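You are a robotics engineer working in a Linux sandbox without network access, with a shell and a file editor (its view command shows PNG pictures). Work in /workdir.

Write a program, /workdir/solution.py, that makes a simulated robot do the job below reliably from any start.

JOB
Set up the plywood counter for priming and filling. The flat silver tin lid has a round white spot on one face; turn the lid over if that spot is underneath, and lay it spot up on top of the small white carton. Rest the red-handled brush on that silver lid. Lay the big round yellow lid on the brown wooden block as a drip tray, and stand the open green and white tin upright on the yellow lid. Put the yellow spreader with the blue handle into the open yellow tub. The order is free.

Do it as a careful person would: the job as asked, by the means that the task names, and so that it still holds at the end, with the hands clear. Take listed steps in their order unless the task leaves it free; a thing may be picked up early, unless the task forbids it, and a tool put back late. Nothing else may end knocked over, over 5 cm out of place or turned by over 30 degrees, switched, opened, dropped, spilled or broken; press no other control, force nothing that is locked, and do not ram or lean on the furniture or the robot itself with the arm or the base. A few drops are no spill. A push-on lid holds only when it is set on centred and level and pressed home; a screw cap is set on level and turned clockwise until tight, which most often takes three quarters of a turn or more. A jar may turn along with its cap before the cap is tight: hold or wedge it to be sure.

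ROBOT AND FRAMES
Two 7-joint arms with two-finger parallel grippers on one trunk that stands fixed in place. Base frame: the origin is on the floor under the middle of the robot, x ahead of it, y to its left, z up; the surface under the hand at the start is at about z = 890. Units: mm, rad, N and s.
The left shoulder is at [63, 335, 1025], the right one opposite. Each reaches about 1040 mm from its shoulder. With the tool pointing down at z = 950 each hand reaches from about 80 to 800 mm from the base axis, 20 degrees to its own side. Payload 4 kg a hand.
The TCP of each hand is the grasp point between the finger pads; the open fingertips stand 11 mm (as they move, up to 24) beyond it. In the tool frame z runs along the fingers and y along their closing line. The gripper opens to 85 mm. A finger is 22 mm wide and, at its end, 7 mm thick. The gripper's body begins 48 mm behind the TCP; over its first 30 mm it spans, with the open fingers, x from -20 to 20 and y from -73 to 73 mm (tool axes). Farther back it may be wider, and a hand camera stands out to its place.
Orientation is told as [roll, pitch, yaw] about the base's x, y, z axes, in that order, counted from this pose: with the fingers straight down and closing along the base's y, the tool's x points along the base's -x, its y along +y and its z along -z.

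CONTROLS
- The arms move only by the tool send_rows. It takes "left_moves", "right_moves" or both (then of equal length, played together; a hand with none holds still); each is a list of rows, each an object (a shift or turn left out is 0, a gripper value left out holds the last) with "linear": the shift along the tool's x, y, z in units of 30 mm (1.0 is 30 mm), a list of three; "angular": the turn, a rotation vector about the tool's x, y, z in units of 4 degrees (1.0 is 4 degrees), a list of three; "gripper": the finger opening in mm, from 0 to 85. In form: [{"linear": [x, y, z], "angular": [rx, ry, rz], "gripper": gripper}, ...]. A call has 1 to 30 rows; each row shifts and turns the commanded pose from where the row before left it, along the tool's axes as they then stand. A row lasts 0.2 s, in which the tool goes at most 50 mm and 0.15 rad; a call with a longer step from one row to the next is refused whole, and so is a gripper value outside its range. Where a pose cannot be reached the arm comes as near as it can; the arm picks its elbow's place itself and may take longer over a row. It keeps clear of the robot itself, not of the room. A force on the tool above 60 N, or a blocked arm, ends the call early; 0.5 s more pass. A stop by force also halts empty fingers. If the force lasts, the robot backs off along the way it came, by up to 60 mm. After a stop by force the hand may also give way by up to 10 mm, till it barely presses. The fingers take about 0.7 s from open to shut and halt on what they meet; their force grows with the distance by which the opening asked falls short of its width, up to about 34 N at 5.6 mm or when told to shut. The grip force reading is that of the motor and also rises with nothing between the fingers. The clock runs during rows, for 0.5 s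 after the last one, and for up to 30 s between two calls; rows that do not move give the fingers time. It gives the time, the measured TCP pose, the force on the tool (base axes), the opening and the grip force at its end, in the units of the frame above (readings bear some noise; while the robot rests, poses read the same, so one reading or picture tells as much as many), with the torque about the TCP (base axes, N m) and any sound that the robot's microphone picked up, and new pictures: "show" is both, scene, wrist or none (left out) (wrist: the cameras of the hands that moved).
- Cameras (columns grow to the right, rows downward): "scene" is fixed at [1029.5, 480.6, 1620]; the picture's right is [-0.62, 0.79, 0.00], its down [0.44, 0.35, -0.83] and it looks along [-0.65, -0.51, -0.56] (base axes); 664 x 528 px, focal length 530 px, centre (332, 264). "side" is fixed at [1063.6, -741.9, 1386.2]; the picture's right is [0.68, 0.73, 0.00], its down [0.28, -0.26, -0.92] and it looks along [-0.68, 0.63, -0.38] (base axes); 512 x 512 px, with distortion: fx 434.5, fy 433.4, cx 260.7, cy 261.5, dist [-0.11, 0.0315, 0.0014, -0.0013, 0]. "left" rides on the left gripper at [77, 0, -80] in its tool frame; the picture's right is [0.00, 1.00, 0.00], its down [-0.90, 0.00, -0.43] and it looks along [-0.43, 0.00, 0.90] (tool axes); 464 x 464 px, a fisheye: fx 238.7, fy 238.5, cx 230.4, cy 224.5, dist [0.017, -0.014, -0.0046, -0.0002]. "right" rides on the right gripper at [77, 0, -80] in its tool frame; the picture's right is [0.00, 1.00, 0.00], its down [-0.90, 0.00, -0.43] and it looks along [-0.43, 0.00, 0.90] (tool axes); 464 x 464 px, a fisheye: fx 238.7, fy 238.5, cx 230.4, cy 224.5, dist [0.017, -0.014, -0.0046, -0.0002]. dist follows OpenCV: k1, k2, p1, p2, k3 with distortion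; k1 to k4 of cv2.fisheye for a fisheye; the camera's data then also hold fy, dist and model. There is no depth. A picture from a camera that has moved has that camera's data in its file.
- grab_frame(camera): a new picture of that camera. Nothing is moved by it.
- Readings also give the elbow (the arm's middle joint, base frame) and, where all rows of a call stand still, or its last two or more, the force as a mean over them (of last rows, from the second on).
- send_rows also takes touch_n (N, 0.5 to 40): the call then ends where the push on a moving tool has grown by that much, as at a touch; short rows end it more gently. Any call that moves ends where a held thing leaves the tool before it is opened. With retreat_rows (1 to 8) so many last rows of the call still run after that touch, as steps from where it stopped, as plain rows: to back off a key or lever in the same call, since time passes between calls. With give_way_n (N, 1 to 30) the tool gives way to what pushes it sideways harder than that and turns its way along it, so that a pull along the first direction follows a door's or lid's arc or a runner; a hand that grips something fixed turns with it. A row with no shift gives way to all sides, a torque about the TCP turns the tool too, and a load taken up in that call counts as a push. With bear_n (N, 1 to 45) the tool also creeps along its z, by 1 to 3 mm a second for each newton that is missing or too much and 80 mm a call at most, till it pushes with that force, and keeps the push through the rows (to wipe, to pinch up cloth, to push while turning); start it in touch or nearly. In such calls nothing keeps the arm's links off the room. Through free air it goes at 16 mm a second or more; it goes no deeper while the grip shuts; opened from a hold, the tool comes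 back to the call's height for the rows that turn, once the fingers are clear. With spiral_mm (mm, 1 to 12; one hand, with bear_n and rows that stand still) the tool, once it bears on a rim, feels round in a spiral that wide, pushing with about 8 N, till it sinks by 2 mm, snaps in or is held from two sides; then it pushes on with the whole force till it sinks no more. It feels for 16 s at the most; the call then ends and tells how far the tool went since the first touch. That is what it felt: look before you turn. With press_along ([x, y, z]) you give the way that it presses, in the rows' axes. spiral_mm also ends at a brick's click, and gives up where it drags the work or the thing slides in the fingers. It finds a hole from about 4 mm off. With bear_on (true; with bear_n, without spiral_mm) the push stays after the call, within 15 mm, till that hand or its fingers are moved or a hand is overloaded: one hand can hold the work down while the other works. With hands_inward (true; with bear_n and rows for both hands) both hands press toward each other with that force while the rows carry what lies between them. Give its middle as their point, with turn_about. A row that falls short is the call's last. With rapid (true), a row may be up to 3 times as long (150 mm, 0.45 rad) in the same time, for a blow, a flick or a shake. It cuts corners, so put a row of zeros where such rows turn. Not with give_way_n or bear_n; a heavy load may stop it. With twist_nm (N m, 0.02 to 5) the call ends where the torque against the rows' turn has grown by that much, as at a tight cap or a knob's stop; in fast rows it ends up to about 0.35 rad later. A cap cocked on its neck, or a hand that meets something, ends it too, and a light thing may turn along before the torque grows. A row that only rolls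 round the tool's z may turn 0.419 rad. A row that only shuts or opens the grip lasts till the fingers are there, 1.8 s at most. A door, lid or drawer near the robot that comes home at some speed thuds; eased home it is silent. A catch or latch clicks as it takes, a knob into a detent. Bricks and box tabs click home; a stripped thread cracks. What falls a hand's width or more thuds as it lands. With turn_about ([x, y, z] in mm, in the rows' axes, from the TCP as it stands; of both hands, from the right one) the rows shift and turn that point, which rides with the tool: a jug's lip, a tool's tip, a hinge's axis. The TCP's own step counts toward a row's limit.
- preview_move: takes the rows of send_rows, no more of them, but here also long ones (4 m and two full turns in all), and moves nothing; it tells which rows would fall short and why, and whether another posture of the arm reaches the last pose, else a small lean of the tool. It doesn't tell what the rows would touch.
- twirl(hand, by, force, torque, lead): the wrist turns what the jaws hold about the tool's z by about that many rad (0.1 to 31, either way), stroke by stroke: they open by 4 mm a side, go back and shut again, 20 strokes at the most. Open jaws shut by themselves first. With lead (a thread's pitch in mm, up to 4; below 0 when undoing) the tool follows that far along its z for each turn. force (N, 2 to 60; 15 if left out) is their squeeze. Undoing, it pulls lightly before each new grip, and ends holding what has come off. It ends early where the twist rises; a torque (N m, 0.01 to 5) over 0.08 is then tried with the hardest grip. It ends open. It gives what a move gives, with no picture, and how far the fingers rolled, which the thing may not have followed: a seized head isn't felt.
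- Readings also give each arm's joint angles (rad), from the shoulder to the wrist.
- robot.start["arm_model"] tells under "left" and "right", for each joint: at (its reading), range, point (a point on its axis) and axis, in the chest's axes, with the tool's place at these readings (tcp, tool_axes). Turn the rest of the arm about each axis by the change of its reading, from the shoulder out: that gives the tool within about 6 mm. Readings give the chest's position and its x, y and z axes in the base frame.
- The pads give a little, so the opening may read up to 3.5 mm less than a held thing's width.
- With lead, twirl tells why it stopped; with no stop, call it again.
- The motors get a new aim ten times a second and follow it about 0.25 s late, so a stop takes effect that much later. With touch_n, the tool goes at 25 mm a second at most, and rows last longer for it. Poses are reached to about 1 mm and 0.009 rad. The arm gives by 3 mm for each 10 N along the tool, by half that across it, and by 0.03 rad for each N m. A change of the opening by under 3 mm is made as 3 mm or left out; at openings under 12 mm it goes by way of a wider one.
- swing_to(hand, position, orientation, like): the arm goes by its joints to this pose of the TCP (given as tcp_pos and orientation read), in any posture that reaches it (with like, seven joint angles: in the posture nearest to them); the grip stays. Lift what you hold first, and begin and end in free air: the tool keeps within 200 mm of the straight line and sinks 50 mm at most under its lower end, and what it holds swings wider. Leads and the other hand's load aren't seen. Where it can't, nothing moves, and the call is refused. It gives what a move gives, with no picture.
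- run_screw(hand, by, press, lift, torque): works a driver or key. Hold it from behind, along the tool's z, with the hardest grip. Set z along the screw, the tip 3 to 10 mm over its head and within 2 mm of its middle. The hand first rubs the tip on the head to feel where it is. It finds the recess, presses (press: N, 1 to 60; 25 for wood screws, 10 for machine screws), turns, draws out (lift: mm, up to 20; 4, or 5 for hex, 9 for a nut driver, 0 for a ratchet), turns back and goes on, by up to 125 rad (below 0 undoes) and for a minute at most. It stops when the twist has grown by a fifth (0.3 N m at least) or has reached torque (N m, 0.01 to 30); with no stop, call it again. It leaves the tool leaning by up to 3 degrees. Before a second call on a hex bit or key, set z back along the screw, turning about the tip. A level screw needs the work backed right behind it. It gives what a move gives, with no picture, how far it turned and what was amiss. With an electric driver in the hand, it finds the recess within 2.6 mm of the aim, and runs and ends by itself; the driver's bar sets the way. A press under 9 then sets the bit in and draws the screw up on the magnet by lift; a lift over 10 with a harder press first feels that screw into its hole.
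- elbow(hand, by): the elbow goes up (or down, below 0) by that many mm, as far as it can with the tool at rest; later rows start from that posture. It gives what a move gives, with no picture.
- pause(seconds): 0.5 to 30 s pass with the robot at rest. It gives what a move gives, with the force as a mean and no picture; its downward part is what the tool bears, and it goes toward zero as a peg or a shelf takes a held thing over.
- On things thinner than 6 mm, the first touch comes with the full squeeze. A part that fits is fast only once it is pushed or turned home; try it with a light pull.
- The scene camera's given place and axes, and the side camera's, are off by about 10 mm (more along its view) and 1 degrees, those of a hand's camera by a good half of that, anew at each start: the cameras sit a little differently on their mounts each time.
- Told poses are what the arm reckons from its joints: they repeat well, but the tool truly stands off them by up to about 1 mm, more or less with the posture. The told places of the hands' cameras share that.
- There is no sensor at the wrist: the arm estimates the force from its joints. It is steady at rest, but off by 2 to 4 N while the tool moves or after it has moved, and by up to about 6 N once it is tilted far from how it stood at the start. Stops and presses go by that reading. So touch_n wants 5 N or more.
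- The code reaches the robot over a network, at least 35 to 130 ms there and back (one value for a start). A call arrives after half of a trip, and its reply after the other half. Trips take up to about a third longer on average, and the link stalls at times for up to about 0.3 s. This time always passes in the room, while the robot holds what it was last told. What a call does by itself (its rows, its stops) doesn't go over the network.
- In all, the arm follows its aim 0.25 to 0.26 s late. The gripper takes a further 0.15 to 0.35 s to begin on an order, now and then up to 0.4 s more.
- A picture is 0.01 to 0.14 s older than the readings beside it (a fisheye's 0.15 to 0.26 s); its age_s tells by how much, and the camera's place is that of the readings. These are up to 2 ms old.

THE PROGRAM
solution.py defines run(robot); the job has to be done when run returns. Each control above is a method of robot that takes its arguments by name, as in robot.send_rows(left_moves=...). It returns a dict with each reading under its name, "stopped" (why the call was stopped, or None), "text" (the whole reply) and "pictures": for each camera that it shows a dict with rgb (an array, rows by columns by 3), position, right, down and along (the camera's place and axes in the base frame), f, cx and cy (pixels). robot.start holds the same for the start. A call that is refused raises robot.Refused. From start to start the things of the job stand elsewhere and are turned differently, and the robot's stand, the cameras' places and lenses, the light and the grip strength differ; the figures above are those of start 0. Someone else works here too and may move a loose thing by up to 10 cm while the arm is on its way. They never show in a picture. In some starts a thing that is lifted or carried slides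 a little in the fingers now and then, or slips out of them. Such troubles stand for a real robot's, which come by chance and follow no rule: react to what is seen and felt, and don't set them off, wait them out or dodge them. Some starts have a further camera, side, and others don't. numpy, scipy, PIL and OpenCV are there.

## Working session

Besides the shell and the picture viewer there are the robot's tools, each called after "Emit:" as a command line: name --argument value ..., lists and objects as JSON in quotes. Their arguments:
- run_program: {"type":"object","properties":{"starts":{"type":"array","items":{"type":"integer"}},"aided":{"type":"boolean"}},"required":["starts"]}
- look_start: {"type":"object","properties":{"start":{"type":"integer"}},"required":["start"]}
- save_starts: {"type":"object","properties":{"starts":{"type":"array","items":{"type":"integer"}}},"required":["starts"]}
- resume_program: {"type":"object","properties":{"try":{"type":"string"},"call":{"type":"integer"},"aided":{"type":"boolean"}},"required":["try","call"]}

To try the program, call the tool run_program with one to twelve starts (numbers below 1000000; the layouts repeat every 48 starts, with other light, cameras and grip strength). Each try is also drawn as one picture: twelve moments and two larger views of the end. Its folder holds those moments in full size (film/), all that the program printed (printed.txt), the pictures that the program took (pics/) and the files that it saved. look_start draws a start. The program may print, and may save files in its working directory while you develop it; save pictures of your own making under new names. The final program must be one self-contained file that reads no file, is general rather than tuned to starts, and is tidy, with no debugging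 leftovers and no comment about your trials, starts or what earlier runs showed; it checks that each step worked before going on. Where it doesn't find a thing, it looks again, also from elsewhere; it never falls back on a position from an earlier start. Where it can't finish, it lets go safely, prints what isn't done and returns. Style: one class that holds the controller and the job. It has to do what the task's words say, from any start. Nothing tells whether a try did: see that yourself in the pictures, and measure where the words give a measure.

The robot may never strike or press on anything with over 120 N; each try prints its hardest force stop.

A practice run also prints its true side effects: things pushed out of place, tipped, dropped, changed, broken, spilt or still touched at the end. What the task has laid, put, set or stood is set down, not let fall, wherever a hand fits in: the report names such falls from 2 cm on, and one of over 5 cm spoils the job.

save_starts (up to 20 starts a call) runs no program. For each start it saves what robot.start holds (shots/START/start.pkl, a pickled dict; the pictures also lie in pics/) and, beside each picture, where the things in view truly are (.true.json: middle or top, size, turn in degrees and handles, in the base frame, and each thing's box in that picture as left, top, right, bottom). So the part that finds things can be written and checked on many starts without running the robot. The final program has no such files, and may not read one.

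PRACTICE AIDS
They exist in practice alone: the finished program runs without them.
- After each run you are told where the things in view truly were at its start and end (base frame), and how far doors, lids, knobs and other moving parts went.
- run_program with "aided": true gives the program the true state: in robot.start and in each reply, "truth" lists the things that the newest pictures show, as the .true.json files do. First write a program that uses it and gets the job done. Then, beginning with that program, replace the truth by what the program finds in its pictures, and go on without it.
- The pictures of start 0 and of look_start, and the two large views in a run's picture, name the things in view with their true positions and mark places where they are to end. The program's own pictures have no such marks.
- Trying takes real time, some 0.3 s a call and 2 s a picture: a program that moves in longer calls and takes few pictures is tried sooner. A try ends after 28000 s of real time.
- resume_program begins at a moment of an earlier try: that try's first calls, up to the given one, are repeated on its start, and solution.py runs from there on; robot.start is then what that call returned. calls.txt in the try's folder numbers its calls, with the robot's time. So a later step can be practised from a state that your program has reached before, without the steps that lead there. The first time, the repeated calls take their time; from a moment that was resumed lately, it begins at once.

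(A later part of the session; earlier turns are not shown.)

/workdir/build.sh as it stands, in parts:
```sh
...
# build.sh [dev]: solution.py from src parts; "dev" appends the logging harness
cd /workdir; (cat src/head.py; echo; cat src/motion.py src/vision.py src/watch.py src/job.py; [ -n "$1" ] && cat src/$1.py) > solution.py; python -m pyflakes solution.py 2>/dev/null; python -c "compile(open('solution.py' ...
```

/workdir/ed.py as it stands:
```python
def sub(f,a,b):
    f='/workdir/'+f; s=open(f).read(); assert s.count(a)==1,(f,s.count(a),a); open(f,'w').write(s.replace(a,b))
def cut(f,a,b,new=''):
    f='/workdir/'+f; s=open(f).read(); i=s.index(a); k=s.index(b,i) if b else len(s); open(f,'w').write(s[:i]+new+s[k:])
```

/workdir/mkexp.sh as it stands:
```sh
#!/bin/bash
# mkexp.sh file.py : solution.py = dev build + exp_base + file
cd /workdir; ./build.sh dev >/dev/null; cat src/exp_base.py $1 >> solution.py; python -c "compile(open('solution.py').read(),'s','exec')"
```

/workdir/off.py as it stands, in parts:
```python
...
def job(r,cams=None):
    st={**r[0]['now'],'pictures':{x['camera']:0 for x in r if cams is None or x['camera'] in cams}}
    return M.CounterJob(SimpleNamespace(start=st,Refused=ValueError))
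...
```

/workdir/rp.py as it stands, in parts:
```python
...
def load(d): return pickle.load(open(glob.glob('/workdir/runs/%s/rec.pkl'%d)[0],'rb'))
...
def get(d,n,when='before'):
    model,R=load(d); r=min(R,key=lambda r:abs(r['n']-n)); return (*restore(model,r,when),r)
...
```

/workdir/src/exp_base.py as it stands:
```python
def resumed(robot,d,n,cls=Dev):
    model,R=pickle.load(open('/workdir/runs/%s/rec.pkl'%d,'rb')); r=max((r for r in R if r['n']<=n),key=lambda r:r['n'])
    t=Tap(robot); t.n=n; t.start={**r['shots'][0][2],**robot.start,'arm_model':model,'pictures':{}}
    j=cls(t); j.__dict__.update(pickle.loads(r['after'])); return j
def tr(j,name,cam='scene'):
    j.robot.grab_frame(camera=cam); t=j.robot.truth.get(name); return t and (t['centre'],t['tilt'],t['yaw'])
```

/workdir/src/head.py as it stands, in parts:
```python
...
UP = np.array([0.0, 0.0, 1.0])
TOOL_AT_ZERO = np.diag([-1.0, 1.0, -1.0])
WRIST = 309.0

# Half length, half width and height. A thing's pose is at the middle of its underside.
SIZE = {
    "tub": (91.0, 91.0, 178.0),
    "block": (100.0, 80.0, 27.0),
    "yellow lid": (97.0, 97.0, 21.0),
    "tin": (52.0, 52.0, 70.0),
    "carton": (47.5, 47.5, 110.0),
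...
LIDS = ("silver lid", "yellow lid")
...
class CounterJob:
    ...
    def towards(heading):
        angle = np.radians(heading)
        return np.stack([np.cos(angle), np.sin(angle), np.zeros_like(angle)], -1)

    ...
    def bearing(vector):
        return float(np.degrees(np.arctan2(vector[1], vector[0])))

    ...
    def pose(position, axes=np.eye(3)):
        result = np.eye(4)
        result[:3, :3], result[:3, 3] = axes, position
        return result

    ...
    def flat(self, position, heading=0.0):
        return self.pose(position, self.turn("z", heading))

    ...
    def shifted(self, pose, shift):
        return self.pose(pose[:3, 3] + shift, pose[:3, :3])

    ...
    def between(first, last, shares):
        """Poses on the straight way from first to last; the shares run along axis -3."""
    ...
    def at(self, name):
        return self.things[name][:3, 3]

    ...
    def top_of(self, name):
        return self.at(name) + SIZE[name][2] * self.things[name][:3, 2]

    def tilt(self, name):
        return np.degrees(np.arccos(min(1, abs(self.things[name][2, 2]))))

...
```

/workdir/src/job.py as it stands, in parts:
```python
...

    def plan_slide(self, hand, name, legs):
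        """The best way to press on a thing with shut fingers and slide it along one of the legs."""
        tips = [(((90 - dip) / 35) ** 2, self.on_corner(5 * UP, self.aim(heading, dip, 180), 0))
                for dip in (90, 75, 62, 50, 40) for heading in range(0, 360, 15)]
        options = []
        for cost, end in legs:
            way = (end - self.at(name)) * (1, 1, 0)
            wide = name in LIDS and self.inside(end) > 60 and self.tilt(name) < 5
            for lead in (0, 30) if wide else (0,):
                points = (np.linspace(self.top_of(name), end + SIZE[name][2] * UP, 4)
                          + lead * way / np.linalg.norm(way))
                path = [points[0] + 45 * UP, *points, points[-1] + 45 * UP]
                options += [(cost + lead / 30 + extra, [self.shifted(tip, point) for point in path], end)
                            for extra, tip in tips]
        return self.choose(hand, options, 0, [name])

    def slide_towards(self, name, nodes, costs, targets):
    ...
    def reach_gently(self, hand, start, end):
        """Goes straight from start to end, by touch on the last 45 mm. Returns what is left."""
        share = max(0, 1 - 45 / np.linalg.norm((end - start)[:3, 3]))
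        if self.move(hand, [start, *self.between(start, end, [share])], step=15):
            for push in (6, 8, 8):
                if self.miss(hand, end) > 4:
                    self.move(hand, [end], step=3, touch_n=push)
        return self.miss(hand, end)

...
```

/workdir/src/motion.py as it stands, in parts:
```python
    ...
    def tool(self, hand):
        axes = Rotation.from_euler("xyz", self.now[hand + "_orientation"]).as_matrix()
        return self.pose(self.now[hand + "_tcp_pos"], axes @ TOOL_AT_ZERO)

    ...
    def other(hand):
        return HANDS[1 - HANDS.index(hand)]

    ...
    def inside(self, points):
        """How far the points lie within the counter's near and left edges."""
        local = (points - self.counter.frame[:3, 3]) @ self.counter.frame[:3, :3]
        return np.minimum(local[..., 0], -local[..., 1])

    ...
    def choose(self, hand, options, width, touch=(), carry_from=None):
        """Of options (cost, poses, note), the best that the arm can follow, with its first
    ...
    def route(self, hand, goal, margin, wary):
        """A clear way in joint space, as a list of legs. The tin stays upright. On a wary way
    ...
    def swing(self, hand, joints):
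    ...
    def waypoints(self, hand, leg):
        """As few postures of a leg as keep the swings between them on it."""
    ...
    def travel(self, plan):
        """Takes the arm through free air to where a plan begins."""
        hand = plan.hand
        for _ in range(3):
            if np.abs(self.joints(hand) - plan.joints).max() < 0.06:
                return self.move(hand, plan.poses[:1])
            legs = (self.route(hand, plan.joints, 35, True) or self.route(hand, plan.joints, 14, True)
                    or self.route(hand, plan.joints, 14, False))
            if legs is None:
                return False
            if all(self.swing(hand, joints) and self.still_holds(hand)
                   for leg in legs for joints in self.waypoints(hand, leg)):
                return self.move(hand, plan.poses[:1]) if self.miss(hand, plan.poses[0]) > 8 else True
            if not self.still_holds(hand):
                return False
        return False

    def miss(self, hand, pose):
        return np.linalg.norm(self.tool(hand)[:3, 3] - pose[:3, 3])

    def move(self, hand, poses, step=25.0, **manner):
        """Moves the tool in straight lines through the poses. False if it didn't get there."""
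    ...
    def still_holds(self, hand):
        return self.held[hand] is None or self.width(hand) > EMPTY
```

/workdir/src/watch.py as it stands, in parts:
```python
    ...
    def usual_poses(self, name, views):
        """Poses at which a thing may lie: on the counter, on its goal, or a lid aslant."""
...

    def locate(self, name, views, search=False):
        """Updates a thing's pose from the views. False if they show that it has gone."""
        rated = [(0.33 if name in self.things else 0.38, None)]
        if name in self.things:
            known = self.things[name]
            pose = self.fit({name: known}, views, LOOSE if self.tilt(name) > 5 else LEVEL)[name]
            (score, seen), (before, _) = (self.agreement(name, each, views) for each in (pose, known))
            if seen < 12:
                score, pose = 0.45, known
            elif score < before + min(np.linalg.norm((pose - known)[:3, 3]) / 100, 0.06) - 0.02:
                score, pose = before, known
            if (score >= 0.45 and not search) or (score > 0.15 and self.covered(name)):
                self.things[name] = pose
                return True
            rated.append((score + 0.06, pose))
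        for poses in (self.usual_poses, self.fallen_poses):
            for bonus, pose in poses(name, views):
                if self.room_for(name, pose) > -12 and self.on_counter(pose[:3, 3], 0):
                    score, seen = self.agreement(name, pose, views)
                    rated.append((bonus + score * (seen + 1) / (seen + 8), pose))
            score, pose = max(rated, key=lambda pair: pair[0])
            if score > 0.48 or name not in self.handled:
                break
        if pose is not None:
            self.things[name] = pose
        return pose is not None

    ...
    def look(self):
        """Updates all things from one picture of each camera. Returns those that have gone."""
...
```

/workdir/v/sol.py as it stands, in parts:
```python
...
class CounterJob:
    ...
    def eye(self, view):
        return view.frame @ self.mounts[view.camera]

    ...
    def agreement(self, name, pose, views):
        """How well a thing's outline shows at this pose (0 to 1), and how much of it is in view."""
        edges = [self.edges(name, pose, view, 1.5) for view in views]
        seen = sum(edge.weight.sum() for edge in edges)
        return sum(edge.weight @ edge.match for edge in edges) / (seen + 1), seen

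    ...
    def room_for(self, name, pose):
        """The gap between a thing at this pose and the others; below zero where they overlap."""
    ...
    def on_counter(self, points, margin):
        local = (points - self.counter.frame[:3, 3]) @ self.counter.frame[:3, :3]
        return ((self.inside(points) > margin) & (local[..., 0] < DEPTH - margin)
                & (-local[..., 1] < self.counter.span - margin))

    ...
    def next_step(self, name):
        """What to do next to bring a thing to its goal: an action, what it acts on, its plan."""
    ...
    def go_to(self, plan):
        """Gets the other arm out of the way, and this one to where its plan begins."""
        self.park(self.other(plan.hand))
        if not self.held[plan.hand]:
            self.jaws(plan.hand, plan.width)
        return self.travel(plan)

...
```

```bash
cd /workdir && cat > /tmp/p.py <<'E'
from ed import *
sub('src/job.py','''        options = []
        for cost, end in legs:
            way = (end - self.at(name)) * (1, 1, 0)
            wide = name in LIDS and self.inside(end) > 60 and self.tilt(name) < 5
            for lead in (0, 30) if wide else (0,):
                points = (np.linspace(self.top_of(name), end + SIZE[name][2] * UP, 4)
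                          + lead * way / np.linalg.norm(way))
                path = [points[0] + 45 * UP, *points, points[-1] + 45 * UP]
                options += [(cost + lead / 30 + extra, [self.shifted(tip, point) for point in path], end)
                            for extra, tip in tips]
        return self.choose(hand, options, 0, [name])
''','''        options = []
        for cost, end in legs:
            for toll, offset in self.press_points(name, end):
                points = np.linspace(self.top_of(name) + offset,
                                     end + (*offset[:2], SIZE[name][2]), 4)
                path = [points[0] + 45 * UP, *points, points[-1] + 45 * UP]
                options += [(cost + toll + extra, [self.shifted(tip, point) for point in path], end)
                            for extra, tip in tips]
        return self.choose(hand, options, 0, [name])
''')
sub('src/job.py','''    def plan_slide(self, hand, name, legs):
''','''    def press_points(self, name, end):
        """Costs and offsets from the middle of a thing's top at which to press on it. A lid that
        lies aslant is pressed at its low rim, where the counter bears the load."""
        if name in LIDS and self.tilt(name) > 5:
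            normal = self.things[name][:3, 2]
            downhill = (normal[2] * normal - UP) / np.linalg.norm(normal[:2])
            return [(0, 0.72 * SIZE[name][0] * downhill), (4, 0.5 * SIZE[name][0] * downhill)]
        ahead = 30 * self.towards(self.bearing(end - self.at(name)))
        return [(0, np.zeros(3))] + [(1, ahead)] * (name in LIDS and self.inside(end) > 60)

    def plan_slide(self, hand, name, legs):
''')
sub('src/job.py','''        if self.move(hand, [start, *self.between(start, end, [share])], step=15):
            for push in (6, 8, 8):
                if self.miss(hand, end) > 4:
                    self.move(hand, [end], step=3, touch_n=push)
''','''        self.move(hand, [start, *self.between(start, end, [share])], step=15)
        for push in (6, 8, 8):
            if 4 < self.miss(hand, end) < 60:
                self.move(hand, [end], step=3, touch_n=push)
''')
sub('src/motion.py','''        """Takes the arm through free air to where a plan begins."""
        hand = plan.hand
        for _ in range(3):
            if np.abs(self.joints(hand) - plan.joints).max() < 0.06:
                return self.move(hand, plan.poses[:1])
            legs = (self.route(hand, plan.joints, 35, True) or self.route(hand, plan.joints, 14, True)
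                    or self.route(hand, plan.joints, 14, False))
            if legs is None:
                return False
            if all(self.swing(hand, joints) and self.still_holds(hand)
                   for leg in legs for joints in self.waypoints(hand, leg)):
                return self.move(hand, plan.poses[:1]) if self.miss(hand, plan.poses[0]) > 8 else True
            if not self.still_holds(hand):
                return False
        return False
''','''        """Takes the arm through free air to where a plan begins. Stretched out with a load, it
        may sag a little short of there."""
        hand = plan.hand
        for _ in range(3):
            if np.abs(self.joints(hand) - plan.joints).max() < 0.06:
                break
            legs = (self.route(hand, plan.joints, 35, True) or self.route(hand, plan.joints, 14, True)
                    or self.route(hand, plan.joints, 14, False))
            if legs is None:
                return False
            if all(self.swing(hand, joints) and self.still_holds(hand)
                   for leg in legs for joints in self.waypoints(hand, leg)):
                break
            if not self.still_holds(hand):
                return False
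        else:
            return False
        if self.miss(hand, plan.poses[0]) > 8:
            self.move(hand, plan.poses[:1])
        return self.miss(hand, plan.poses[0]) < 45
''')
sub('src/watch.py','''                if self.room_for(name, pose) > -12 and self.on_counter(pose[:3, 3], 0):
''','''                if self.plausible(name, pose):
''')
sub('src/watch.py','''    def locate(self, name, views, search=False):
''','''    def plausible(self, name, pose):
        """Whether a thing of the job can lie here: on the counter, in reach and in no other."""
        reach = min(np.hypot(*(pose[:2, 3] - arm.points[1, :2])) for arm in self.arms.values())
        return (self.on_counter(pose[:3, 3], 0) and reach < REACH + SIZE[name][0]
                and self.room_for(name, pose) > -12)

    def locate(self, name, views, search=False):
''')
sub('src/head.py','''WRIST = 309.0
''','''WRIST = 309.0
REACH = 950.0
''')
E
PYTHONPATH=. python /tmp/p.py && ./build.sh dev && cat off.py && cat > /tmp/q.py <<'E'
import sys; sys.path.insert(0,'/workdir')
from rp import *
for d,n in (('023_start219',67),('023_start219',135),('023_start219',264),('023_start197',27)):
    j,V,r=get(d,n,'after'); name='silver lid'; j.things.pop(name,None)
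    if 'silver lid' in r['truth']:
        p=j.flat((766,28,890)); print('true',j.agreement(name,p,V),j.room_for(name,p), j.arms['left'].points[1])
    for b,p in j.usual_poses(name,V): print('  ',b,p[:3,3].round(),np.round(j.agreement(name,p,V),2),round(j.room_for(name,p)),j.plausible(name,p)) if b==0 or j.agreement(name,p,V)[0]>0.4 else None
    print(d,n,j.locate(name,V,True),j.things.get(name,np.eye(4))[:3,3])
E
python /tmp/q.py
```

```text
1569 solution.py
"""offline helpers: build the class from src and rebuild views from records"""
import data,numpy as np,cv2,types,time
from types import SimpleNamespace
import os
SRC=''.join(open('/workdir/src/%s.py'%n).read()+('\n' if n=='head' else '') for n in ('head','motion','vision','watch','job') if os.path.exists('/workdir/src/%s.py'%n))
M=types.ModuleType('M'); exec(compile(SRC,'sol','exec'),M.__dict__); open('/workdir/v/sol.py','w').write(SRC)
np.set_printoptions(precision=2,suppress=True,linewidth=200)
def job(r,cams=None):
    st={**r[0]['now'],'pictures':{x['camera']:0 for x in r if cams is None or x['camera'] in cams}}
    return M.CounterJob(SimpleNamespace(start=st,Refused=ValueError))
def views(j,r,tags=('survey',)):
    out=[]
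    for x in r:
        if x['tag'] in tags and x['camera'] in j.mounts: j.now=x['now']; out.append(j.make_view(x['camera'],x['pic']))
    return out
PAL=np.array([(0,0,0),(140,80,20),(255,220,0),(255,0,0),(0,0,255),(0,160,0),(200,180,150),(255,255,255),(40,40,40),(0,0,0)],np.uint8)
def draw(j,v,poses,labels=False,z=1):
    im=(np.einsum('khw,kc->hwc',np.array(list(v.masks.values())),PAL.astype(np.float32)).clip(0,255).astype(np.uint8) if labels else v.rgb)[...,::-1].copy(); im[v.free==0]=im[v.free==0]//2+np.array([60,0,60],np.uint8)
    im=cv2.resize(im,None,fx=z,fy=z,interpolation=cv2.INTER_CUBIC)
    for n,p in poses.items():
        e=j.edges(n,p,v,1.5)
        for q,m in zip(j.project(v,j.apply(p,e.points)),e.match): cv2.circle(im,tuple(((q+.5)*z).astype(int).tolist()),1,(0,int(255*m),int(255*(1-m))),-1)
    return im
def sheet(ims,cols,out='/workdir/v/a.png',h=None):
    h=h or ims[0].shape[0]; ims=[cv2.resize(i,(int(i.shape[1]*h/i.shape[0]),h),interpolation=cv2.INTER_AREA) for i in ims]
    rows=[np.hstack(ims[i:i+cols]) for i in range(0,len(ims),cols)]; w=max(r.shape[1] for r in rows)
    cv2.imwrite(out,np.vstack([np.pad(r,((0,0),(0,w-r.shape[1]),(0,0))) for r in rows]))
true (np.float64(0.4394384098758005), np.float64(126.03784864236218)) -17.925828977653055 [  62.7  334.7 1024.8]
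   0.0 [ 995. -141.  890.] [  0.04 121.47] 82 True
   0.0 [770.  26. 890.] [  0.52 122.82] -21 False
   0.0 [1119. -351.  890.] [ 0.45 57.52] 312 False
   0.0 [1118. -356.  890.] [ 0.44 57.97] 317 False
   -0.055 [769.  26. 887.] [  0.53 121.26] -21 False
   -0.055 [769.  26. 888.] [  0.53 122.06] -22 False
   -0.055 [769.  26. 888.] [  0.53 122.69] -22 False
   -0.055 [769.  26. 889.] [  0.53 120.69] -22 False
   -0.055 [769.  26. 888.] [  0.53 121.63] -21 False
   -0.055 [1101. -347.  896.] [ 0.47 56.97] 304 False
   -0.055 [1102. -347.  896.] [ 0.47 57.39] 304 False
   -0.055 [1102. -346.  898.] [ 0.47 58.03] 303 False
   -0.055 [1103. -345.  899.] [ 0.46 57.96] 302 False
   -0.055 [1103. -344.  898.] [ 0.46 57.56] 302 False
   -0.055 [1103. -344.  897.] [ 0.47 57.28] 302 False
023_start219 67 False [0. 0. 0.]
true (np.float64(0.4779993111024673), np.float64(113.56627813231398)) -17.264714976174673 [  62.7  334.7 1024.8]
   0.0 [ 997. -139.  890.] [  0.04 130.4 ] 80 True
   0.0 [769.  28. 890.] [  0.49 110.77] -20 False
   0.0 [1119. -349.  890.] [ 0.44 73.91] 310 False
   0.0 [1118. -357.  890.] [ 0.41 74.15] 318 False
   -0.055 [769.  28. 895.] [  0.49 112.15] -20 False
   -0.055 [769.  28. 895.] [  0.49 112.45] -20 False
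   -0.055 [769.  29. 897.] [  0.47 114.16] -16 False
   -0.055 [769.  29. 897.] [  0.48 113.32] -19 False
   -0.055 [1100. -343.  897.] [ 0.46 71.7 ] 300 False
   -0.055 [1100. -344.  900.] [ 0.46 72.66] 301 False
   -0.055 [1102. -344.  903.] [ 0.45 73.82] 301 False
   -0.055 [1102. -343.  902.] [ 0.45 73.62] 300 False
   -0.055 [1101. -338.  904.] [ 0.45 72.73] 296 False
   -0.055 [1101. -339.  901.] [ 0.45 72.98] 296 False
023_start219 135 False [0. 0. 0.]
true (np.float64(0.4021595178326504), np.float64(101.51675836534054)) -15.980514322447448 [  62.7  334.7 1024.8]
   0.0 [1000. -139.  890.] [  0.05 140.51] 81 True
   0.0 [769.  27. 890.] [ 0.41 99.97] -19 False
   0.0 [1120. -351.  890.] [ 0.43 78.59] 313 False
   0.0 [1119. -355.  890.] [ 0.42 78.71] 316 False
   -0.055 [769.  28. 893.] [  0.41 100.48] -19 False
   -0.055 [769.  28. 894.] [ 0.41 99.08] -19 False
   -0.055 [769.  28. 896.] [  0.41 101.49] -18 False
   -0.055 [769.  29. 897.] [  0.4  101.03] -16 False
   -0.055 [769.  29. 897.] [  0.4  100.43] -17 False
   -0.055 [769.  28. 895.] [  0.41 100.73] -19 False
   -0.055 [1101. -347.  896.] [ 0.44 74.67] 304 False
   -0.055 [1101. -346.  899.] [ 0.44 75.78] 303 False
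   -0.055 [1100. -345.  902.] [ 0.45 76.28] 301 False
   -0.055 [1100. -342.  904.] [ 0.44 76.76] 299 False
   -0.055 [1100. -341.  904.] [ 0.45 76.71] 298 False
   -0.055 [1100. -341.  902.] [ 0.45 76.13] 298 False
023_start219 264 False [0. 0. 0.]
true (np.float64(0.0), np.float64(48.599334405868724)) -26.999695413434893 [  62.5  334.6 1024.9]
   0.0 [1002. -142.  890.] [ 0.06 93.91] 130 True
   0.0 [1122. -353.  890.] [ 0.45 56.68] 359 False
   0.0 [ 562. -382.  890.] [  0.02 109.28] 194 True
   0.0 [504. -68. 890.] [ 0.   22.34] -21 False
   -0.1 [ 552.  324. 1000.] [  0.42 104.51] 0 True
   -0.055 [1101. -350.  897.] [ 0.48 57.15] 342 False
   -0.055 [1103. -346.  900.] [ 0.47 56.49] 340 False
   -0.055 [1103. -349.  898.] [ 0.48 56.59] 343 False
   -0.055 [1117. -348.  905.] [ 0.43 57.4 ] 350 False
   -0.055 [1107. -339.  905.] [ 0.45 56.26] 338 False
   -0.055 [1104. -344.  898.] [ 0.47 56.08] 340 False
   -0.055 [1101. -351.  897.] [ 0.48 57.54] 342 False
   -0.055 [1100. -350.  898.] [ 0.48 57.38] 341 False
   -0.055 [1101. -349.  907.] [ 0.46 57.14] 340 False
   -0.055 [1104. -343.  909.] [ 0.45 57.31] 338 False
   -0.055 [1103. -341.  906.] [ 0.45 56.55] 336 False
   -0.055 [1101. -350.  897.] [ 0.48 57.15] 342 False
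023_start197 27 False [0. 0. 0.]
```

```bash
cd /workdir && cat > /tmp/p.py <<'E'
from ed import *
sub('src/watch.py','''        return (self.on_counter(pose[:3, 3], 0) and reach < REACH + SIZE[name][0]
                and self.room_for(name, pose) > -12)
''','''        stayed = name in self.things and np.linalg.norm(pose[:3, 3] - self.at(name)) < 40
        return (self.on_counter(pose[:3, 3], 0) and reach < REACH + SIZE[name][0]
                and self.room_for(name, pose) > (-25 if stayed else -12))
''')
E
PYTHONPATH=. python /tmp/p.py && cat > e1.py <<'E'
def run(robot):
    j=resumed(robot,'023_start219',27); n='silver lid'
    for k in range(3):
        a,s,p=j.next_step('yellow lid')
        if s!=n: break
        print(a.__name__,s,p.cost,p.note,[q[:3,3].round() for q in p.poses])
        j.go_to(p); j.look(); a(s,p); j.look(); print(tr(j,n),tr(j,'block'),tr(j,'carton'),j.at(n))
E
./mkexp.sh e1.py
```

```text
(no output)
```

Emit:
resume_program --try "023_start219" --call 27 --aided true

```text
start 219: the program ran to its end; ended at 95 s after 59 calls; force stops 0; side effects: none; picture: runs/026_start219/film.png
truly, at the start (base frame, mm): primer tin lid middle [766.0, 28.0, 911.0], turned 87.0 degrees; downlight box middle [631.0, 41.0, 945.0], turned 86.0 degrees; filler tub lid middle [460.0, -50.0, 906.0], turned -90.0 degrees; oak worktop offcut middle [896.0, 65.0, 903.0], turned -171.0 degrees; primer tin middle [730.0, 260.0, 925.0], turned -145.0 degrees; plastic spreader middle [812.0, -167.0, 898.0], turned 24.0 degrees; yellow filler tub middle [632.0, -339.0, 979.0], turned 88.0 degrees; paint brush middle [425.0, -321.0, 896.0], turned -85.0 degrees
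truly, at the end (base frame, mm): primer tin lid middle [757.0, -14.0, 909.0], turned 71.0 degrees; downlight box middle [630.0, 42.0, 945.0], turned 86.0 degrees; filler tub lid middle [460.0, -50.0, 906.0], turned -90.0 degrees; oak worktop offcut middle [896.0, 65.0, 903.0], turned -171.0 degrees; primer tin middle [730.0, 260.0, 925.0], turned -145.0 degrees; plastic spreader middle [812.0, -167.0, 898.0], turned 24.0 degrees; yellow filler tub middle [632.0, -339.0, 979.0], turned 88.0 degrees; paint brush middle [425.0, -321.0, 896.0], turned -85.0 degrees; peninsula top drawer middle [566.0, -25.0, 788.0], slid to 0.0 (shut 0.0, open 410.0); tape measure middle [1000.0, -153.0, 907.0], turned -90.0 degrees
truly, parts that move: peninsula top drawer slides from 0 (shut) to 410 (open) mm: 0 at the start, 0 to 0 on the way, 0 at the end
slide silver lid 5.7316664149468055 [748.50745459 -26.35181086 889.98905313] [array([726.,  12., 978.]), array([726.,  12., 933.]), array([721.,  -5., 931.]), array([716., -23., 930.]), array([711., -41., 929.]), array([711., -41., 974.])]
ssi-r50@35 [44 look silver lid moved 42 ] ([762.0, 13.0, 910.0], 164, 79.0) ([896.0, 65.0, 903.0], 0, -171.0) ([630.0, 42.0, 945.0], 0, 86.0) [764.21733851   9.82319028 905.35014544]
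slide silver lid 3.9264500850860857 [748.50745459 -26.35181086 889.98905313] [array([724.,  -2., 972.]), array([724.,  -2., 927.]), array([720., -14., 928.]), array([716., -26., 928.]), array([712., -38., 929.]), array([712., -38., 974.])]
ssi-r50@54 [63 look silver lid moved 27 ] ([759.0, -6.0, 909.0], 165, 69.0) ([896.0, 65.0, 903.0], 0, -171.0) ([630.0, 42.0, 945.0], 0, 86.0) [760.41783717  -8.78386356 905.14190339]
slide silver lid 3.230307551844624 [713.3521262  -96.27393101 889.9894455 ] [array([720., -15., 975.]), array([720., -15., 930.]), array([705., -44., 930.]), array([691., -73., 930.]), array([ 676., -102.,  930.]), array([ 676., -102.,  975.])]
ssi-r62@73 [83 look silver lid moved 95 ] ([757.0, -14.0, 909.0], 165, 71.0) ([896.0, 65.0, 903.0], 0, -171.0) ([630.0, 42.0, 945.0], 0, 86.0) [761.98585763 -14.27318858 902.74086835]
```

```bash
cd /workdir && grep -v " look " runs/026_start219/log.txt | cut -c1-150; python rp.py 4 130 026_start219:35:sil 026_start219:44:sil 026_start219:73:sil 026_start219:83:sil; awk '$1>=35 && $1<=100' runs/018_start171/log.txt | grep -v swing | sed -E 's/ q \[[^]]*\]//; s/ look .*(sil\([^ ]* e[0-9-]*).*truth \[(\([^)]*\)).*/ look \1 \2/' | cut -c1-150
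```

```text
28 41 r send_ [] [330.0, -399.8, 1240.0] F [-1.8, -2.1, 1.0] w 0.0 q [0.89, -0.52, 0.91, 1.51, -0.0, 1.62, 0.89]   
29 44 r swing [] [524.5, -173.4, 1255.4] F [-1.0, -2.1, 0.1] w 0.0 q [0.56, 0.17, 0.47, 1.1, -0.3, 1.52, 1.13] dq 0.04  
30 47 r swing [] [725.6, 12.3, 977.4] F [-2.8, -1.6, -0.5] w 0.0 q [0.21, 1.06, -0.0, 0.56, -0.69, 1.4, 1.44] dq 0.00  
35 ACT s silver lid right 5.7316664149468055 49.999999999999986
36 50 r send_ [] [725.2, 13.0, 939.1] F [-2.3, -0.4, -0.5] w 0.0 q [0.21, 1.08, -0.02, 0.65, -0.69, 1.31, 1.51]   
37 52 r send_ ['touch_n'] [726.1, 12.2, 929.8] F [-2.0, -1.2, 0.8] w 0.0 q [0.2, 1.07, -0.03, 0.69, -0.69, 1.27, 1.53]  stopped in row 7 (right hand):
38 56 r send_ ['bear_n'] [706.5, -40.3, 915.4] F [-1.0, 3.6, 6.0] w 0.0 q [0.11, 1.0, -0.06, 0.9, -0.7, 1.22, 1.68]   
39 58 r send_ [] [705.9, -43.2, 968.6] F [-2.8, -0.7, -1.5] w 0.0 q [0.12, 0.96, -0.05, 0.8, -0.66, 1.33, 1.57]   
48 62 r send_ [] [706.0, -43.3, 968.4] F [-2.8, -0.7, -1.5] w 0.0 q [0.12, 0.96, -0.05, 0.8, -0.66, 1.33, 1.57]   
49 63 r swing [] [723.9, -1.9, 972.1] F [-2.7, -2.0, -1.1] w 0.0 q [0.18, 1.04, -0.04, 0.62, -0.66, 1.37, 1.47] dq 0.04  
54 ACT s silver lid right 3.9264500850860857 49.999999999999986
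55 66 r send_ [] [724.4, -1.8, 933.8] F [-2.8, -0.8, 0.1] w 0.0 q [0.17, 1.06, -0.06, 0.7, -0.66, 1.29, 1.53]   
56 68 r send_ ['touch_n'] [723.9, -1.0, 930.0] F [-1.3, -0.3, 0.6] w 0.0 q [0.17, 1.07, -0.07, 0.7, -0.66, 1.28, 1.54]  stopped in row 5 (right hand):
57 71 r send_ ['bear_n'] [706.5, -38.9, 923.0] F [-3.4, 0.3, 3.2] w 0.0 q [0.1, 1.0, -0.09, 0.87, -0.66, 1.24, 1.64]   
58 72 r send_ [] [707.1, -41.1, 972.1] F [-2.3, -0.7, -1.5] w 0.0 q [0.11, 0.96, -0.08, 0.8, -0.64, 1.32, 1.56]   
67 76 r send_ [] [707.1, -40.8, 972.0] F [-2.3, -0.8, -1.3] w 0.0 q [0.11, 0.96, -0.08, 0.8, -0.64, 1.32, 1.56]   
68 78 r swing [] [719.5, -15.4, 974.4] F [-3.2, -1.2, -1.3] w 0.0 q [0.27, 1.06, 0.13, 0.46, -0.59, 1.52, 1.35] dq 0.04  
73 ACT s silver lid right 3.230307551844624 62.000000000000014
74 81 r send_ [] [719.6, -14.4, 935.6] F [-2.2, -0.6, -1.2] w 0.0 q [0.28, 1.06, 0.12, 0.59, -0.59, 1.4, 1.42]   
75 82 r send_ ['touch_n'] [720.5, -15.2, 930.3] F [-1.9, -0.2, -0.5] w 0.0 q [0.28, 1.06, 0.11, 0.59, -0.58, 1.4, 1.42]  stopped in row 5 (right hand)
76 89 r send_ ['bear_n'] [678.7, -90.6, 916.4] F [0.2, 3.7, 5.6] w 0.0 q [0.18, 0.89, 0.07, 1.01, -0.58, 1.23, 1.64]   
77 90 r send_ ['bear_n'] [672.2, -102.5, 916.5] F [0.2, 3.7, 6.0] w 0.0 q [0.16, 0.87, 0.07, 1.06, -0.58, 1.21, 1.66]   
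78 92 r send_ [] [671.6, -105.7, 969.6] F [-0.8, -1.6, -1.0] w 0.0 q [0.16, 0.83, 0.07, 0.95, -0.55, 1.35, 1.58]   
35 look sil(767,26,905)0.51/64 e3 ('sil', [766.0, 28.0, 911.0], 163)
35 ACT s silver lid right 4.291064148260862 49.999999999999986
36 64 r send_ [] [764.5, 19.7, 949.3] F [-0.1, 2.8, -0.9] w 0.0   
37 66 r send_ ['touch_n'] [764.5, 19.3, 936.0] F [0.5, 1.2, 0.0] w 0.0  stopped in row 7 (right hand): the force on the tool changed by as much as was
38 70 r send_ ['bear_n'] [744.0, -31.7, 931.9] F [3.6, 4.7, 7.0] w 0.0   
39 71 r send_ [] [744.2, -35.0, 963.8] F [0.1, 1.0, 0.1] w 0.0   
44 look sil(761,-8,902)0.44/67 e5 ('sil', [759.0, -6.0, 909.0], 165)
45 75 r send_ [] [744.4, -35.1, 964.1] F [0.3, 0.8, -0.1] w 0.0   
57 look sil(760,-8,902)0.45/64 e4 ('sil', [759.0, -6.0, 909.0], 165)
57 ACT s silver lid right 2.2221549425919425 62.000000000000014
58 88 r send_ [] [758.2, -10.9, 948.2] F [1.0, 1.4, 0.8] w 0.0   
59 90 r send_ ['touch_n'] [758.3, -10.7, 940.1] F [-0.6, 1.7, 2.4] w 0.0  stopped in row 6 (right hand): the force on the tool changed by as much as w
60 96 r send_ ['bear_n'] [715.6, -87.1, 925.2] F [1.9, 2.9, 4.4] w 0.0   
61 98 r send_ ['bear_n'] [709.1, -100.4, 925.3] F [3.3, 3.4, 5.9] w 0.0   
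62 99 r send_ [] [707.1, -100.9, 969.5] F [-0.2, 0.2, 0.1] w 0.0   
67 look tub(633,-342,890)0.69/39 e-1 blo(897,64,889)0.75/137 e-1 yel(458,-52,889)0.72/96 e-1 tin(730,262,889)0.54/144 e-1 car(630,40,890)0.55/110 e-1 
68 110 r send_ [] [707.3, -101.0, 969.1] F [-0.4, 0.3, 0.2] w 0.0   
79 look tub(632,-341,890)0.69/68 e-1 blo(897,64,889)0.75/102 e-1 yel(460,-51,889)0.73/109 e-1 tin(730,261,889)0.52/132 e-1 car(632,39,890)0.52/100 e-1
79 ACT s yellow lid right 0.2515540464286526 90.0
80 122 r send_ [] [461.1, -50.3, 945.8] F [0.6, 0.9, -1.2] w 0.0   
81 124 r send_ ['touch_n'] [460.4, -50.8, 934.9] F [0.0, 1.9, 1.1] w 0.0  stopped in row 6 (right hand): the force on the tool changed by as much as w
82 128 r send_ ['bear_n'] [378.4, 101.9, 934.8] F [0.6, -1.9, 5.9] w 0.0   
83 129 r send_ [] [377.2, 101.8, 980.7] F [-0.6, -0.4, 0.4] w 0.0   
88 look tub(632,-342,890)0.69/72 e-1 blo(897,64,889)0.75/102 e-1 yel(380,95,889)0.71/111 e-1 tin(730,261,889)0.53/132 e-1 car(631,39,890)0.49/101 e-1 
89 139 r send_ [] [377.2, 101.9, 980.5] F [-0.6, -0.4, 0.1] w 84.8   
92 145 l send_ [] [330.0, 400.0, 1239.6] F [-2.4, 0.2, -0.5] w 70.5   Traceback (most recent call last):
  File "/workdir/rp.py", line 21, in <module>
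    d,n,name=a.split(':'); j,V,r=get(d,int(n),'after'); name=[k for k in M.SIZE if k.startswith(name)][0]
                                 ~~~^^^^^^^^^^^^^^^^^^
  File "/workdir/rp.py", line 13, in get
    model,R=load(d); r=min(R,key=lambda r:abs(r['n']-n)); return (*restore(model,r,when),r)
            ~~~~^^^
  File "/workdir/rp.py", line 4, in load
    def load(d): return pickle.load(open(glob.glob('/workdir/runs/%s/rec.pkl'%d)[0],'rb'))
                                         ~~~~~~~~~~~~~~~~~~~~~~~~~~~~~~~~~~~~~~~^^^
IndexError: list index out of range
```

View /workdir/v/a.png

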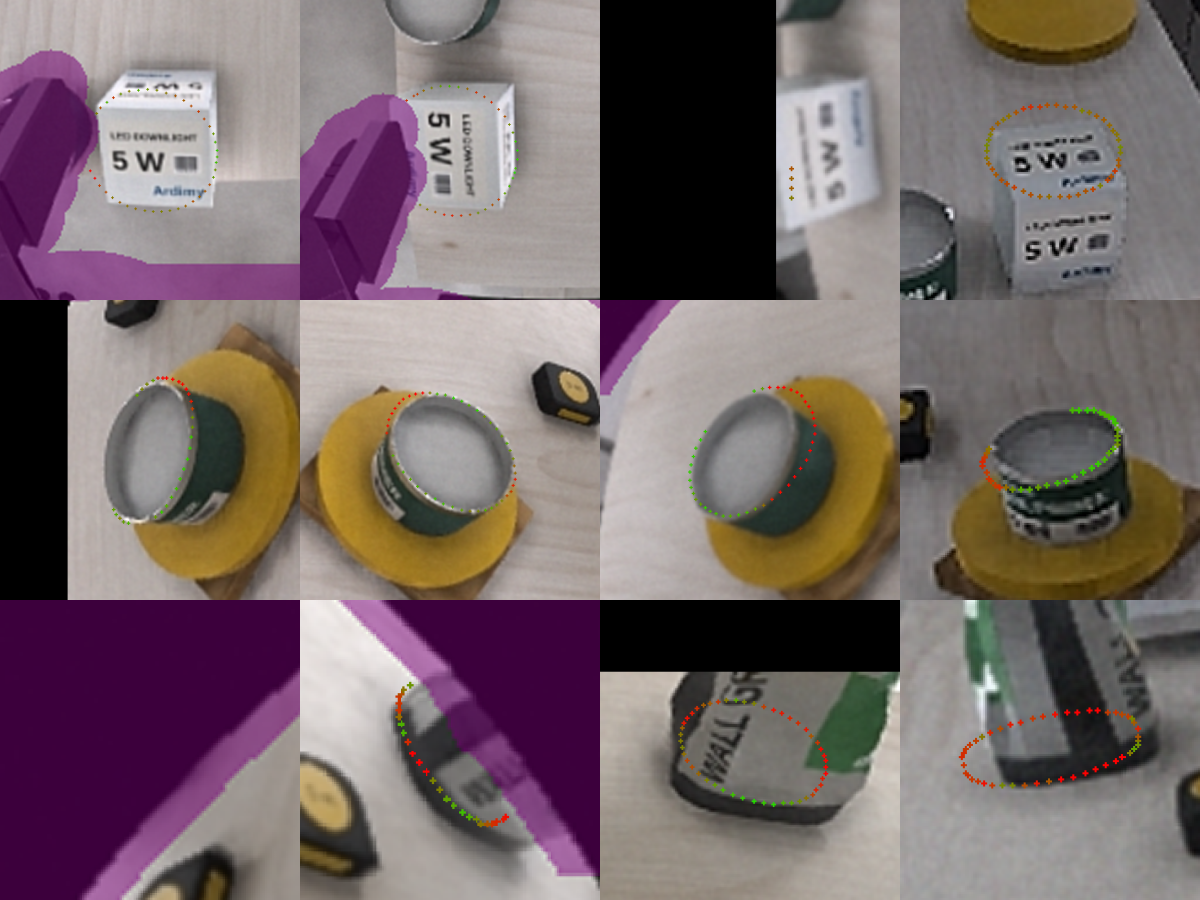

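```bash
cd /workdir && cat > /tmp/p.py <<'E'
from ed import *
sub('src/job.py','''            return [(0, 0.72 * SIZE[name][0] * downhill), (4, 0.5 * SIZE[name][0] * downhill)]
''','''            return [(0, 0.35 * SIZE[name][0] * downhill), (3, np.zeros(3))]
''')
E
PYTHONPATH=. python /tmp/p.py && cat > e1.py <<'E'
def run(robot):
    n='silver lid'; k0=27 if robot.start['t']<65 else 38
    j=resumed(robot,'023_start219',k0)
    if k0==38:
        j.rest['left']=(j.joints('left'),j.tool('left')); j.look(); print('found',j.at(n),j.tilt(n))
    for k in range(3):
        if k0==27:
            a,s,p=j.next_step('yellow lid')
            if s!=n: break
        else: a,s,p=j.next_step(n)
        print(a.__name__,s,p.cost,p.note,[q[:3,3].round() for q in p.poses[1:2]])
        if a!=j.slide: break
        j.go_to(p); j.look(); a(s,p); j.look(); print(tr(j,n),tr(j,'block'),tr(j,'carton'),j.at(n))
E
./mkexp.sh e1.py
```

```text
(no output)
```

Emit:
resume_program --try "023_start219" --call 27 --aided true

```text
start 219: the program crashed; ended at 60 s after 20 calls; force stops 0; side effects: none; picture: runs/027_start219/film.png
truly, at the start (base frame, mm): primer tin lid middle [766.0, 28.0, 911.0], turned 87.0 degrees; downlight box middle [631.0, 41.0, 945.0], turned 86.0 degrees; filler tub lid middle [460.0, -50.0, 906.0], turned -90.0 degrees; oak worktop offcut middle [896.0, 65.0, 903.0], turned -171.0 degrees; primer tin middle [730.0, 260.0, 925.0], turned -145.0 degrees; plastic spreader middle [812.0, -167.0, 898.0], turned 24.0 degrees; yellow filler tub middle [632.0, -339.0, 979.0], turned 88.0 degrees; paint brush middle [425.0, -321.0, 896.0], turned -85.0 degrees
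truly, at the end (base frame, mm): 
truly, parts that move: peninsula top drawer slides from 0 (shut) to 410 (open) mm: 0 at the start, 0 to 0 on the way, 0 at the end
slide silver lid 7.222053111824706 [748.50745459 -26.35181086 889.98905313] [array([745.,  16., 939.])]
ssi-r50@35 [44 look block moved 44 silver lid moved 25 ] None None None [725.38490731 -14.84573107 890.00000361]
Traceback (most recent call last):
  File "solution.py", line 1585, in run
    a,s,p=j.next_step('yellow lid')
          ~~~~~~~~~~~^^^^^^^^^^^^^^
  File "solution.py", line 1564, in next_step
    r=super().next_step(n)
  File "solution.py", line 1345, in next_step
    return self.slide, name, self.slide_towards(name, nodes, costs, [plan.note.place])
                             ~~~~~~~~~~~~~~~~~~^^^^^^^^^^^^^^^^^^^^^^^^^^^^^^^^^^^^^^^
  File "solution.py", line 1302, in slide_towards
    plan = self.either_hand(self.plan_slide, name, legs)
  File "solution.py", line 1316, in either_hand
    plans = [planner(hand, *arguments) for hand in HANDS]
             ~~~~~~~^^^^^^^^^^^^^^^^^^
  File "solution.py", line 1286, in plan_slide
    for toll, offset in self.press_points(name, end):
                        ~~~~~~~~~~~~~~~~~^^^^^^^^^^^
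  File "solution.py", line 1278, in press_points
    return [(0, np.zeros(3))] + [(1, ahead)] * (name in LIDS and self.inside(end) > 60)
                                ~~~~~~~~~~~~~^~~~~~~~~~~~~~~~~~~~~~~~~~~~~~~~~~~~~~~~~~
TypeError: can't multiply sequence by non-int of type 'numpy.bool'
```

Emit:
resume_program --try "023_start219" --call 38 --aided true

```text
start 219: the program crashed; ended at 73 s after 5 calls; force stops 0; side effects: none; picture: runs/028_start219/film.png
truly, at the start (base frame, mm): primer tin lid middle [766.0, 28.0, 911.0], turned 87.0 degrees; downlight box middle [631.0, 41.0, 945.0], turned 86.0 degrees; filler tub lid middle [460.0, -50.0, 906.0], turned -90.0 degrees; oak worktop offcut middle [896.0, 65.0, 903.0], turned -171.0 degrees; primer tin middle [730.0, 260.0, 925.0], turned -145.0 degrees; plastic spreader middle [812.0, -167.0, 898.0], turned 24.0 degrees; yellow filler tub middle [632.0, -339.0, 979.0], turned 88.0 degrees; paint brush middle [425.0, -321.0, 896.0], turned -85.0 degrees
truly, at the end (base frame, mm): primer tin lid middle [766.0, 28.0, 895.0], turned 87.0 degrees; downlight box middle [631.0, 41.0, 945.0], turned 86.0 degrees; filler tub lid middle [460.0, -50.0, 906.0], turned -90.0 degrees; oak worktop offcut middle [897.0, 66.0, 908.0], turned -171.0 degrees; primer tin middle [730.0, 260.0, 925.0], turned -145.0 degrees; plastic spreader middle [812.0, -167.0, 898.0], turned 24.0 degrees; yellow filler tub middle [632.0, -339.0, 979.0], turned 88.0 degrees; paint brush middle [425.0, -321.0, 896.0], turned -85.0 degrees; peninsula top drawer middle [566.0, -25.0, 788.0], slid to 0.0 (shut 0.0, open 410.0); tape measure middle [1000.0, -153.0, 907.0], turned -90.0 degrees
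truly, parts that move: peninsula top drawer slides from 0 (shut) to 410 (open) mm: 0 at the start, 0 to 0 on the way, 0 at the end
found [769.03619787  25.51215532 889.99997649] 1.8860476299618448e-05
Traceback (most recent call last):
  File "solution.py", line 1587, in run
    else: a,s,p=j.next_step(n)
                ~~~~~~~~~~~^^^
  File "solution.py", line 1564, in next_step
    r=super().next_step(n)
  File "solution.py", line 1345, in next_step
    return self.slide, name, self.slide_towards(name, nodes, costs, [plan.note.place])
                             ~~~~~~~~~~~~~~~~~~^^^^^^^^^^^^^^^^^^^^^^^^^^^^^^^^^^^^^^^
  File "solution.py", line 1302, in slide_towards
    plan = self.either_hand(self.plan_slide, name, legs)
  File "solution.py", line 1316, in either_hand
    plans = [planner(hand, *arguments) for hand in HANDS]
             ~~~~~~~^^^^^^^^^^^^^^^^^^
  File "solution.py", line 1286, in plan_slide
    for toll, offset in self.press_points(name, end):
                        ~~~~~~~~~~~~~~~~~^^^^^^^^^^^
  File "solution.py", line 1278, in press_points
    return [(0, np.zeros(3))] + [(1, ahead)] * (name in LIDS and self.inside(end) > 60)
                                ~~~~~~~~~~~~~^~~~~~~~~~~~~~~~~~~~~~~~~~~~~~~~~~~~~~~~~~
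TypeError: can't multiply sequence by non-int of type 'numpy.bool'
```

```bash
cd /workdir && cat > /tmp/p.py <<'E'
from ed import *
sub('src/job.py','''        ahead = 30 * self.towards(self.bearing(end - self.at(name)))
        return [(0, np.zeros(3))] + [(1, ahead)] * (name in LIDS and self.inside(end) > 60)
''','''        leads = (0, 30) if name in LIDS and self.inside(end) > 60 else (0,)
        return [(lead / 30, lead * self.towards(self.bearing(end - self.at(name)))) for lead in leads]
''')
E
PYTHONPATH=. python /tmp/p.py; ./mkexp.sh e1.py; cut -c1-330 runs/027_start219/log.txt; ls runs/027_start219/pics
```

```text
28 41 r send_ [] [330.0, -399.8, 1240.0] F [-1.7, -2.1, 0.9] w 0.0 q [0.89, -0.52, 0.91, 1.51, -0.0, 1.62, 0.89]   
29 44 r swing [] [559.1, -180.2, 1295.5] F [-1.3, -2.3, -0.3] w 0.0 q [0.61, 0.26, 0.84, 0.97, -0.65, 1.62, 1.12] dq 0.02  
30 47 r swing [] [744.8, 16.3, 983.7] F [-2.8, -2.2, 0.2] w 0.0 q [0.31, 1.19, 0.76, 0.32, -1.4, 1.62, 1.41] dq 0.06  
35 look tub(633,-339,890)0.70/38 e1 blo(898,64,889)0.73/139 e2 yel(462,-50,889)0.75/72 e2 tin(732,260,889)0.65/200 e2 car(633,40,890)0.56/101 e2 sil(768,25,909)0.72/64 e3 spr(814,-167,889)0.67/37 e3 bru(427,-323,889)0.63/24 e4 spot False [] gone [] truth [('sil', [766.0, 28.0, 911.0], 163), ('yel', [460.0, -50.0, 906.0], 0), ('t
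35 ACT s silver lid right 7.222053111824706 49.999999999999986
36 50 r send_ [] [744.8, 16.4, 944.7] F [-1.9, -0.1, -0.6] w 0.0 q [0.35, 1.19, 0.75, 0.46, -1.38, 1.56, 1.52]   
37 52 r send_ ['touch_n'] [744.5, 16.2, 932.2] F [-1.9, -0.6, -0.3] w 0.0 q [0.36, 1.19, 0.74, 0.5, -1.37, 1.54, 1.56]  stopped in row 8 (right hand): the force on the tool changed by as much as was asked; the commanded pose now lies on the 
38 57 r send_ ['bear_n'] [724.5, -36.6, 924.4] F [-1.0, 2.3, 5.3] w 0.0 q [0.36, 1.11, 0.72, 0.77, -1.34, 1.54, 1.76]   
39 58 r send_ [] [724.7, -38.2, 968.6] F [-2.9, -0.1, -2.0] w 0.0 q [0.34, 1.07, 0.72, 0.68, -1.3, 1.6, 1.67]   
44 look tub(633,-338,890)0.70/39 e-1 blo(941,77,889)0.75/142 e-1 yel(462,-51,889)0.69/87 e-1 tin(731,261,889)0.65/172 e-1 car(628,40,890)0.63/118 e-1 sil(725,-14,890)0.66/65 e-1 spr(814,-167,889)0.67/40 e-1 bru(428,-325,889)0.61/29 e-1 spot False [] gone [] truth []
035_side.json
035_side.png
041_scene.json
041_scene.png
042_right.json
042_right.png
043_left.json
043_left.png
044_side.json
044_side.png
051_scene.json
051_scene.png
052_right.json
052_right.png
053_left.json
053_left.png
054_side.json
054_side.png
055_scene.json
055_scene.png
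056_scene.json
056_scene.png
057_scene.json
057_scene.png
```

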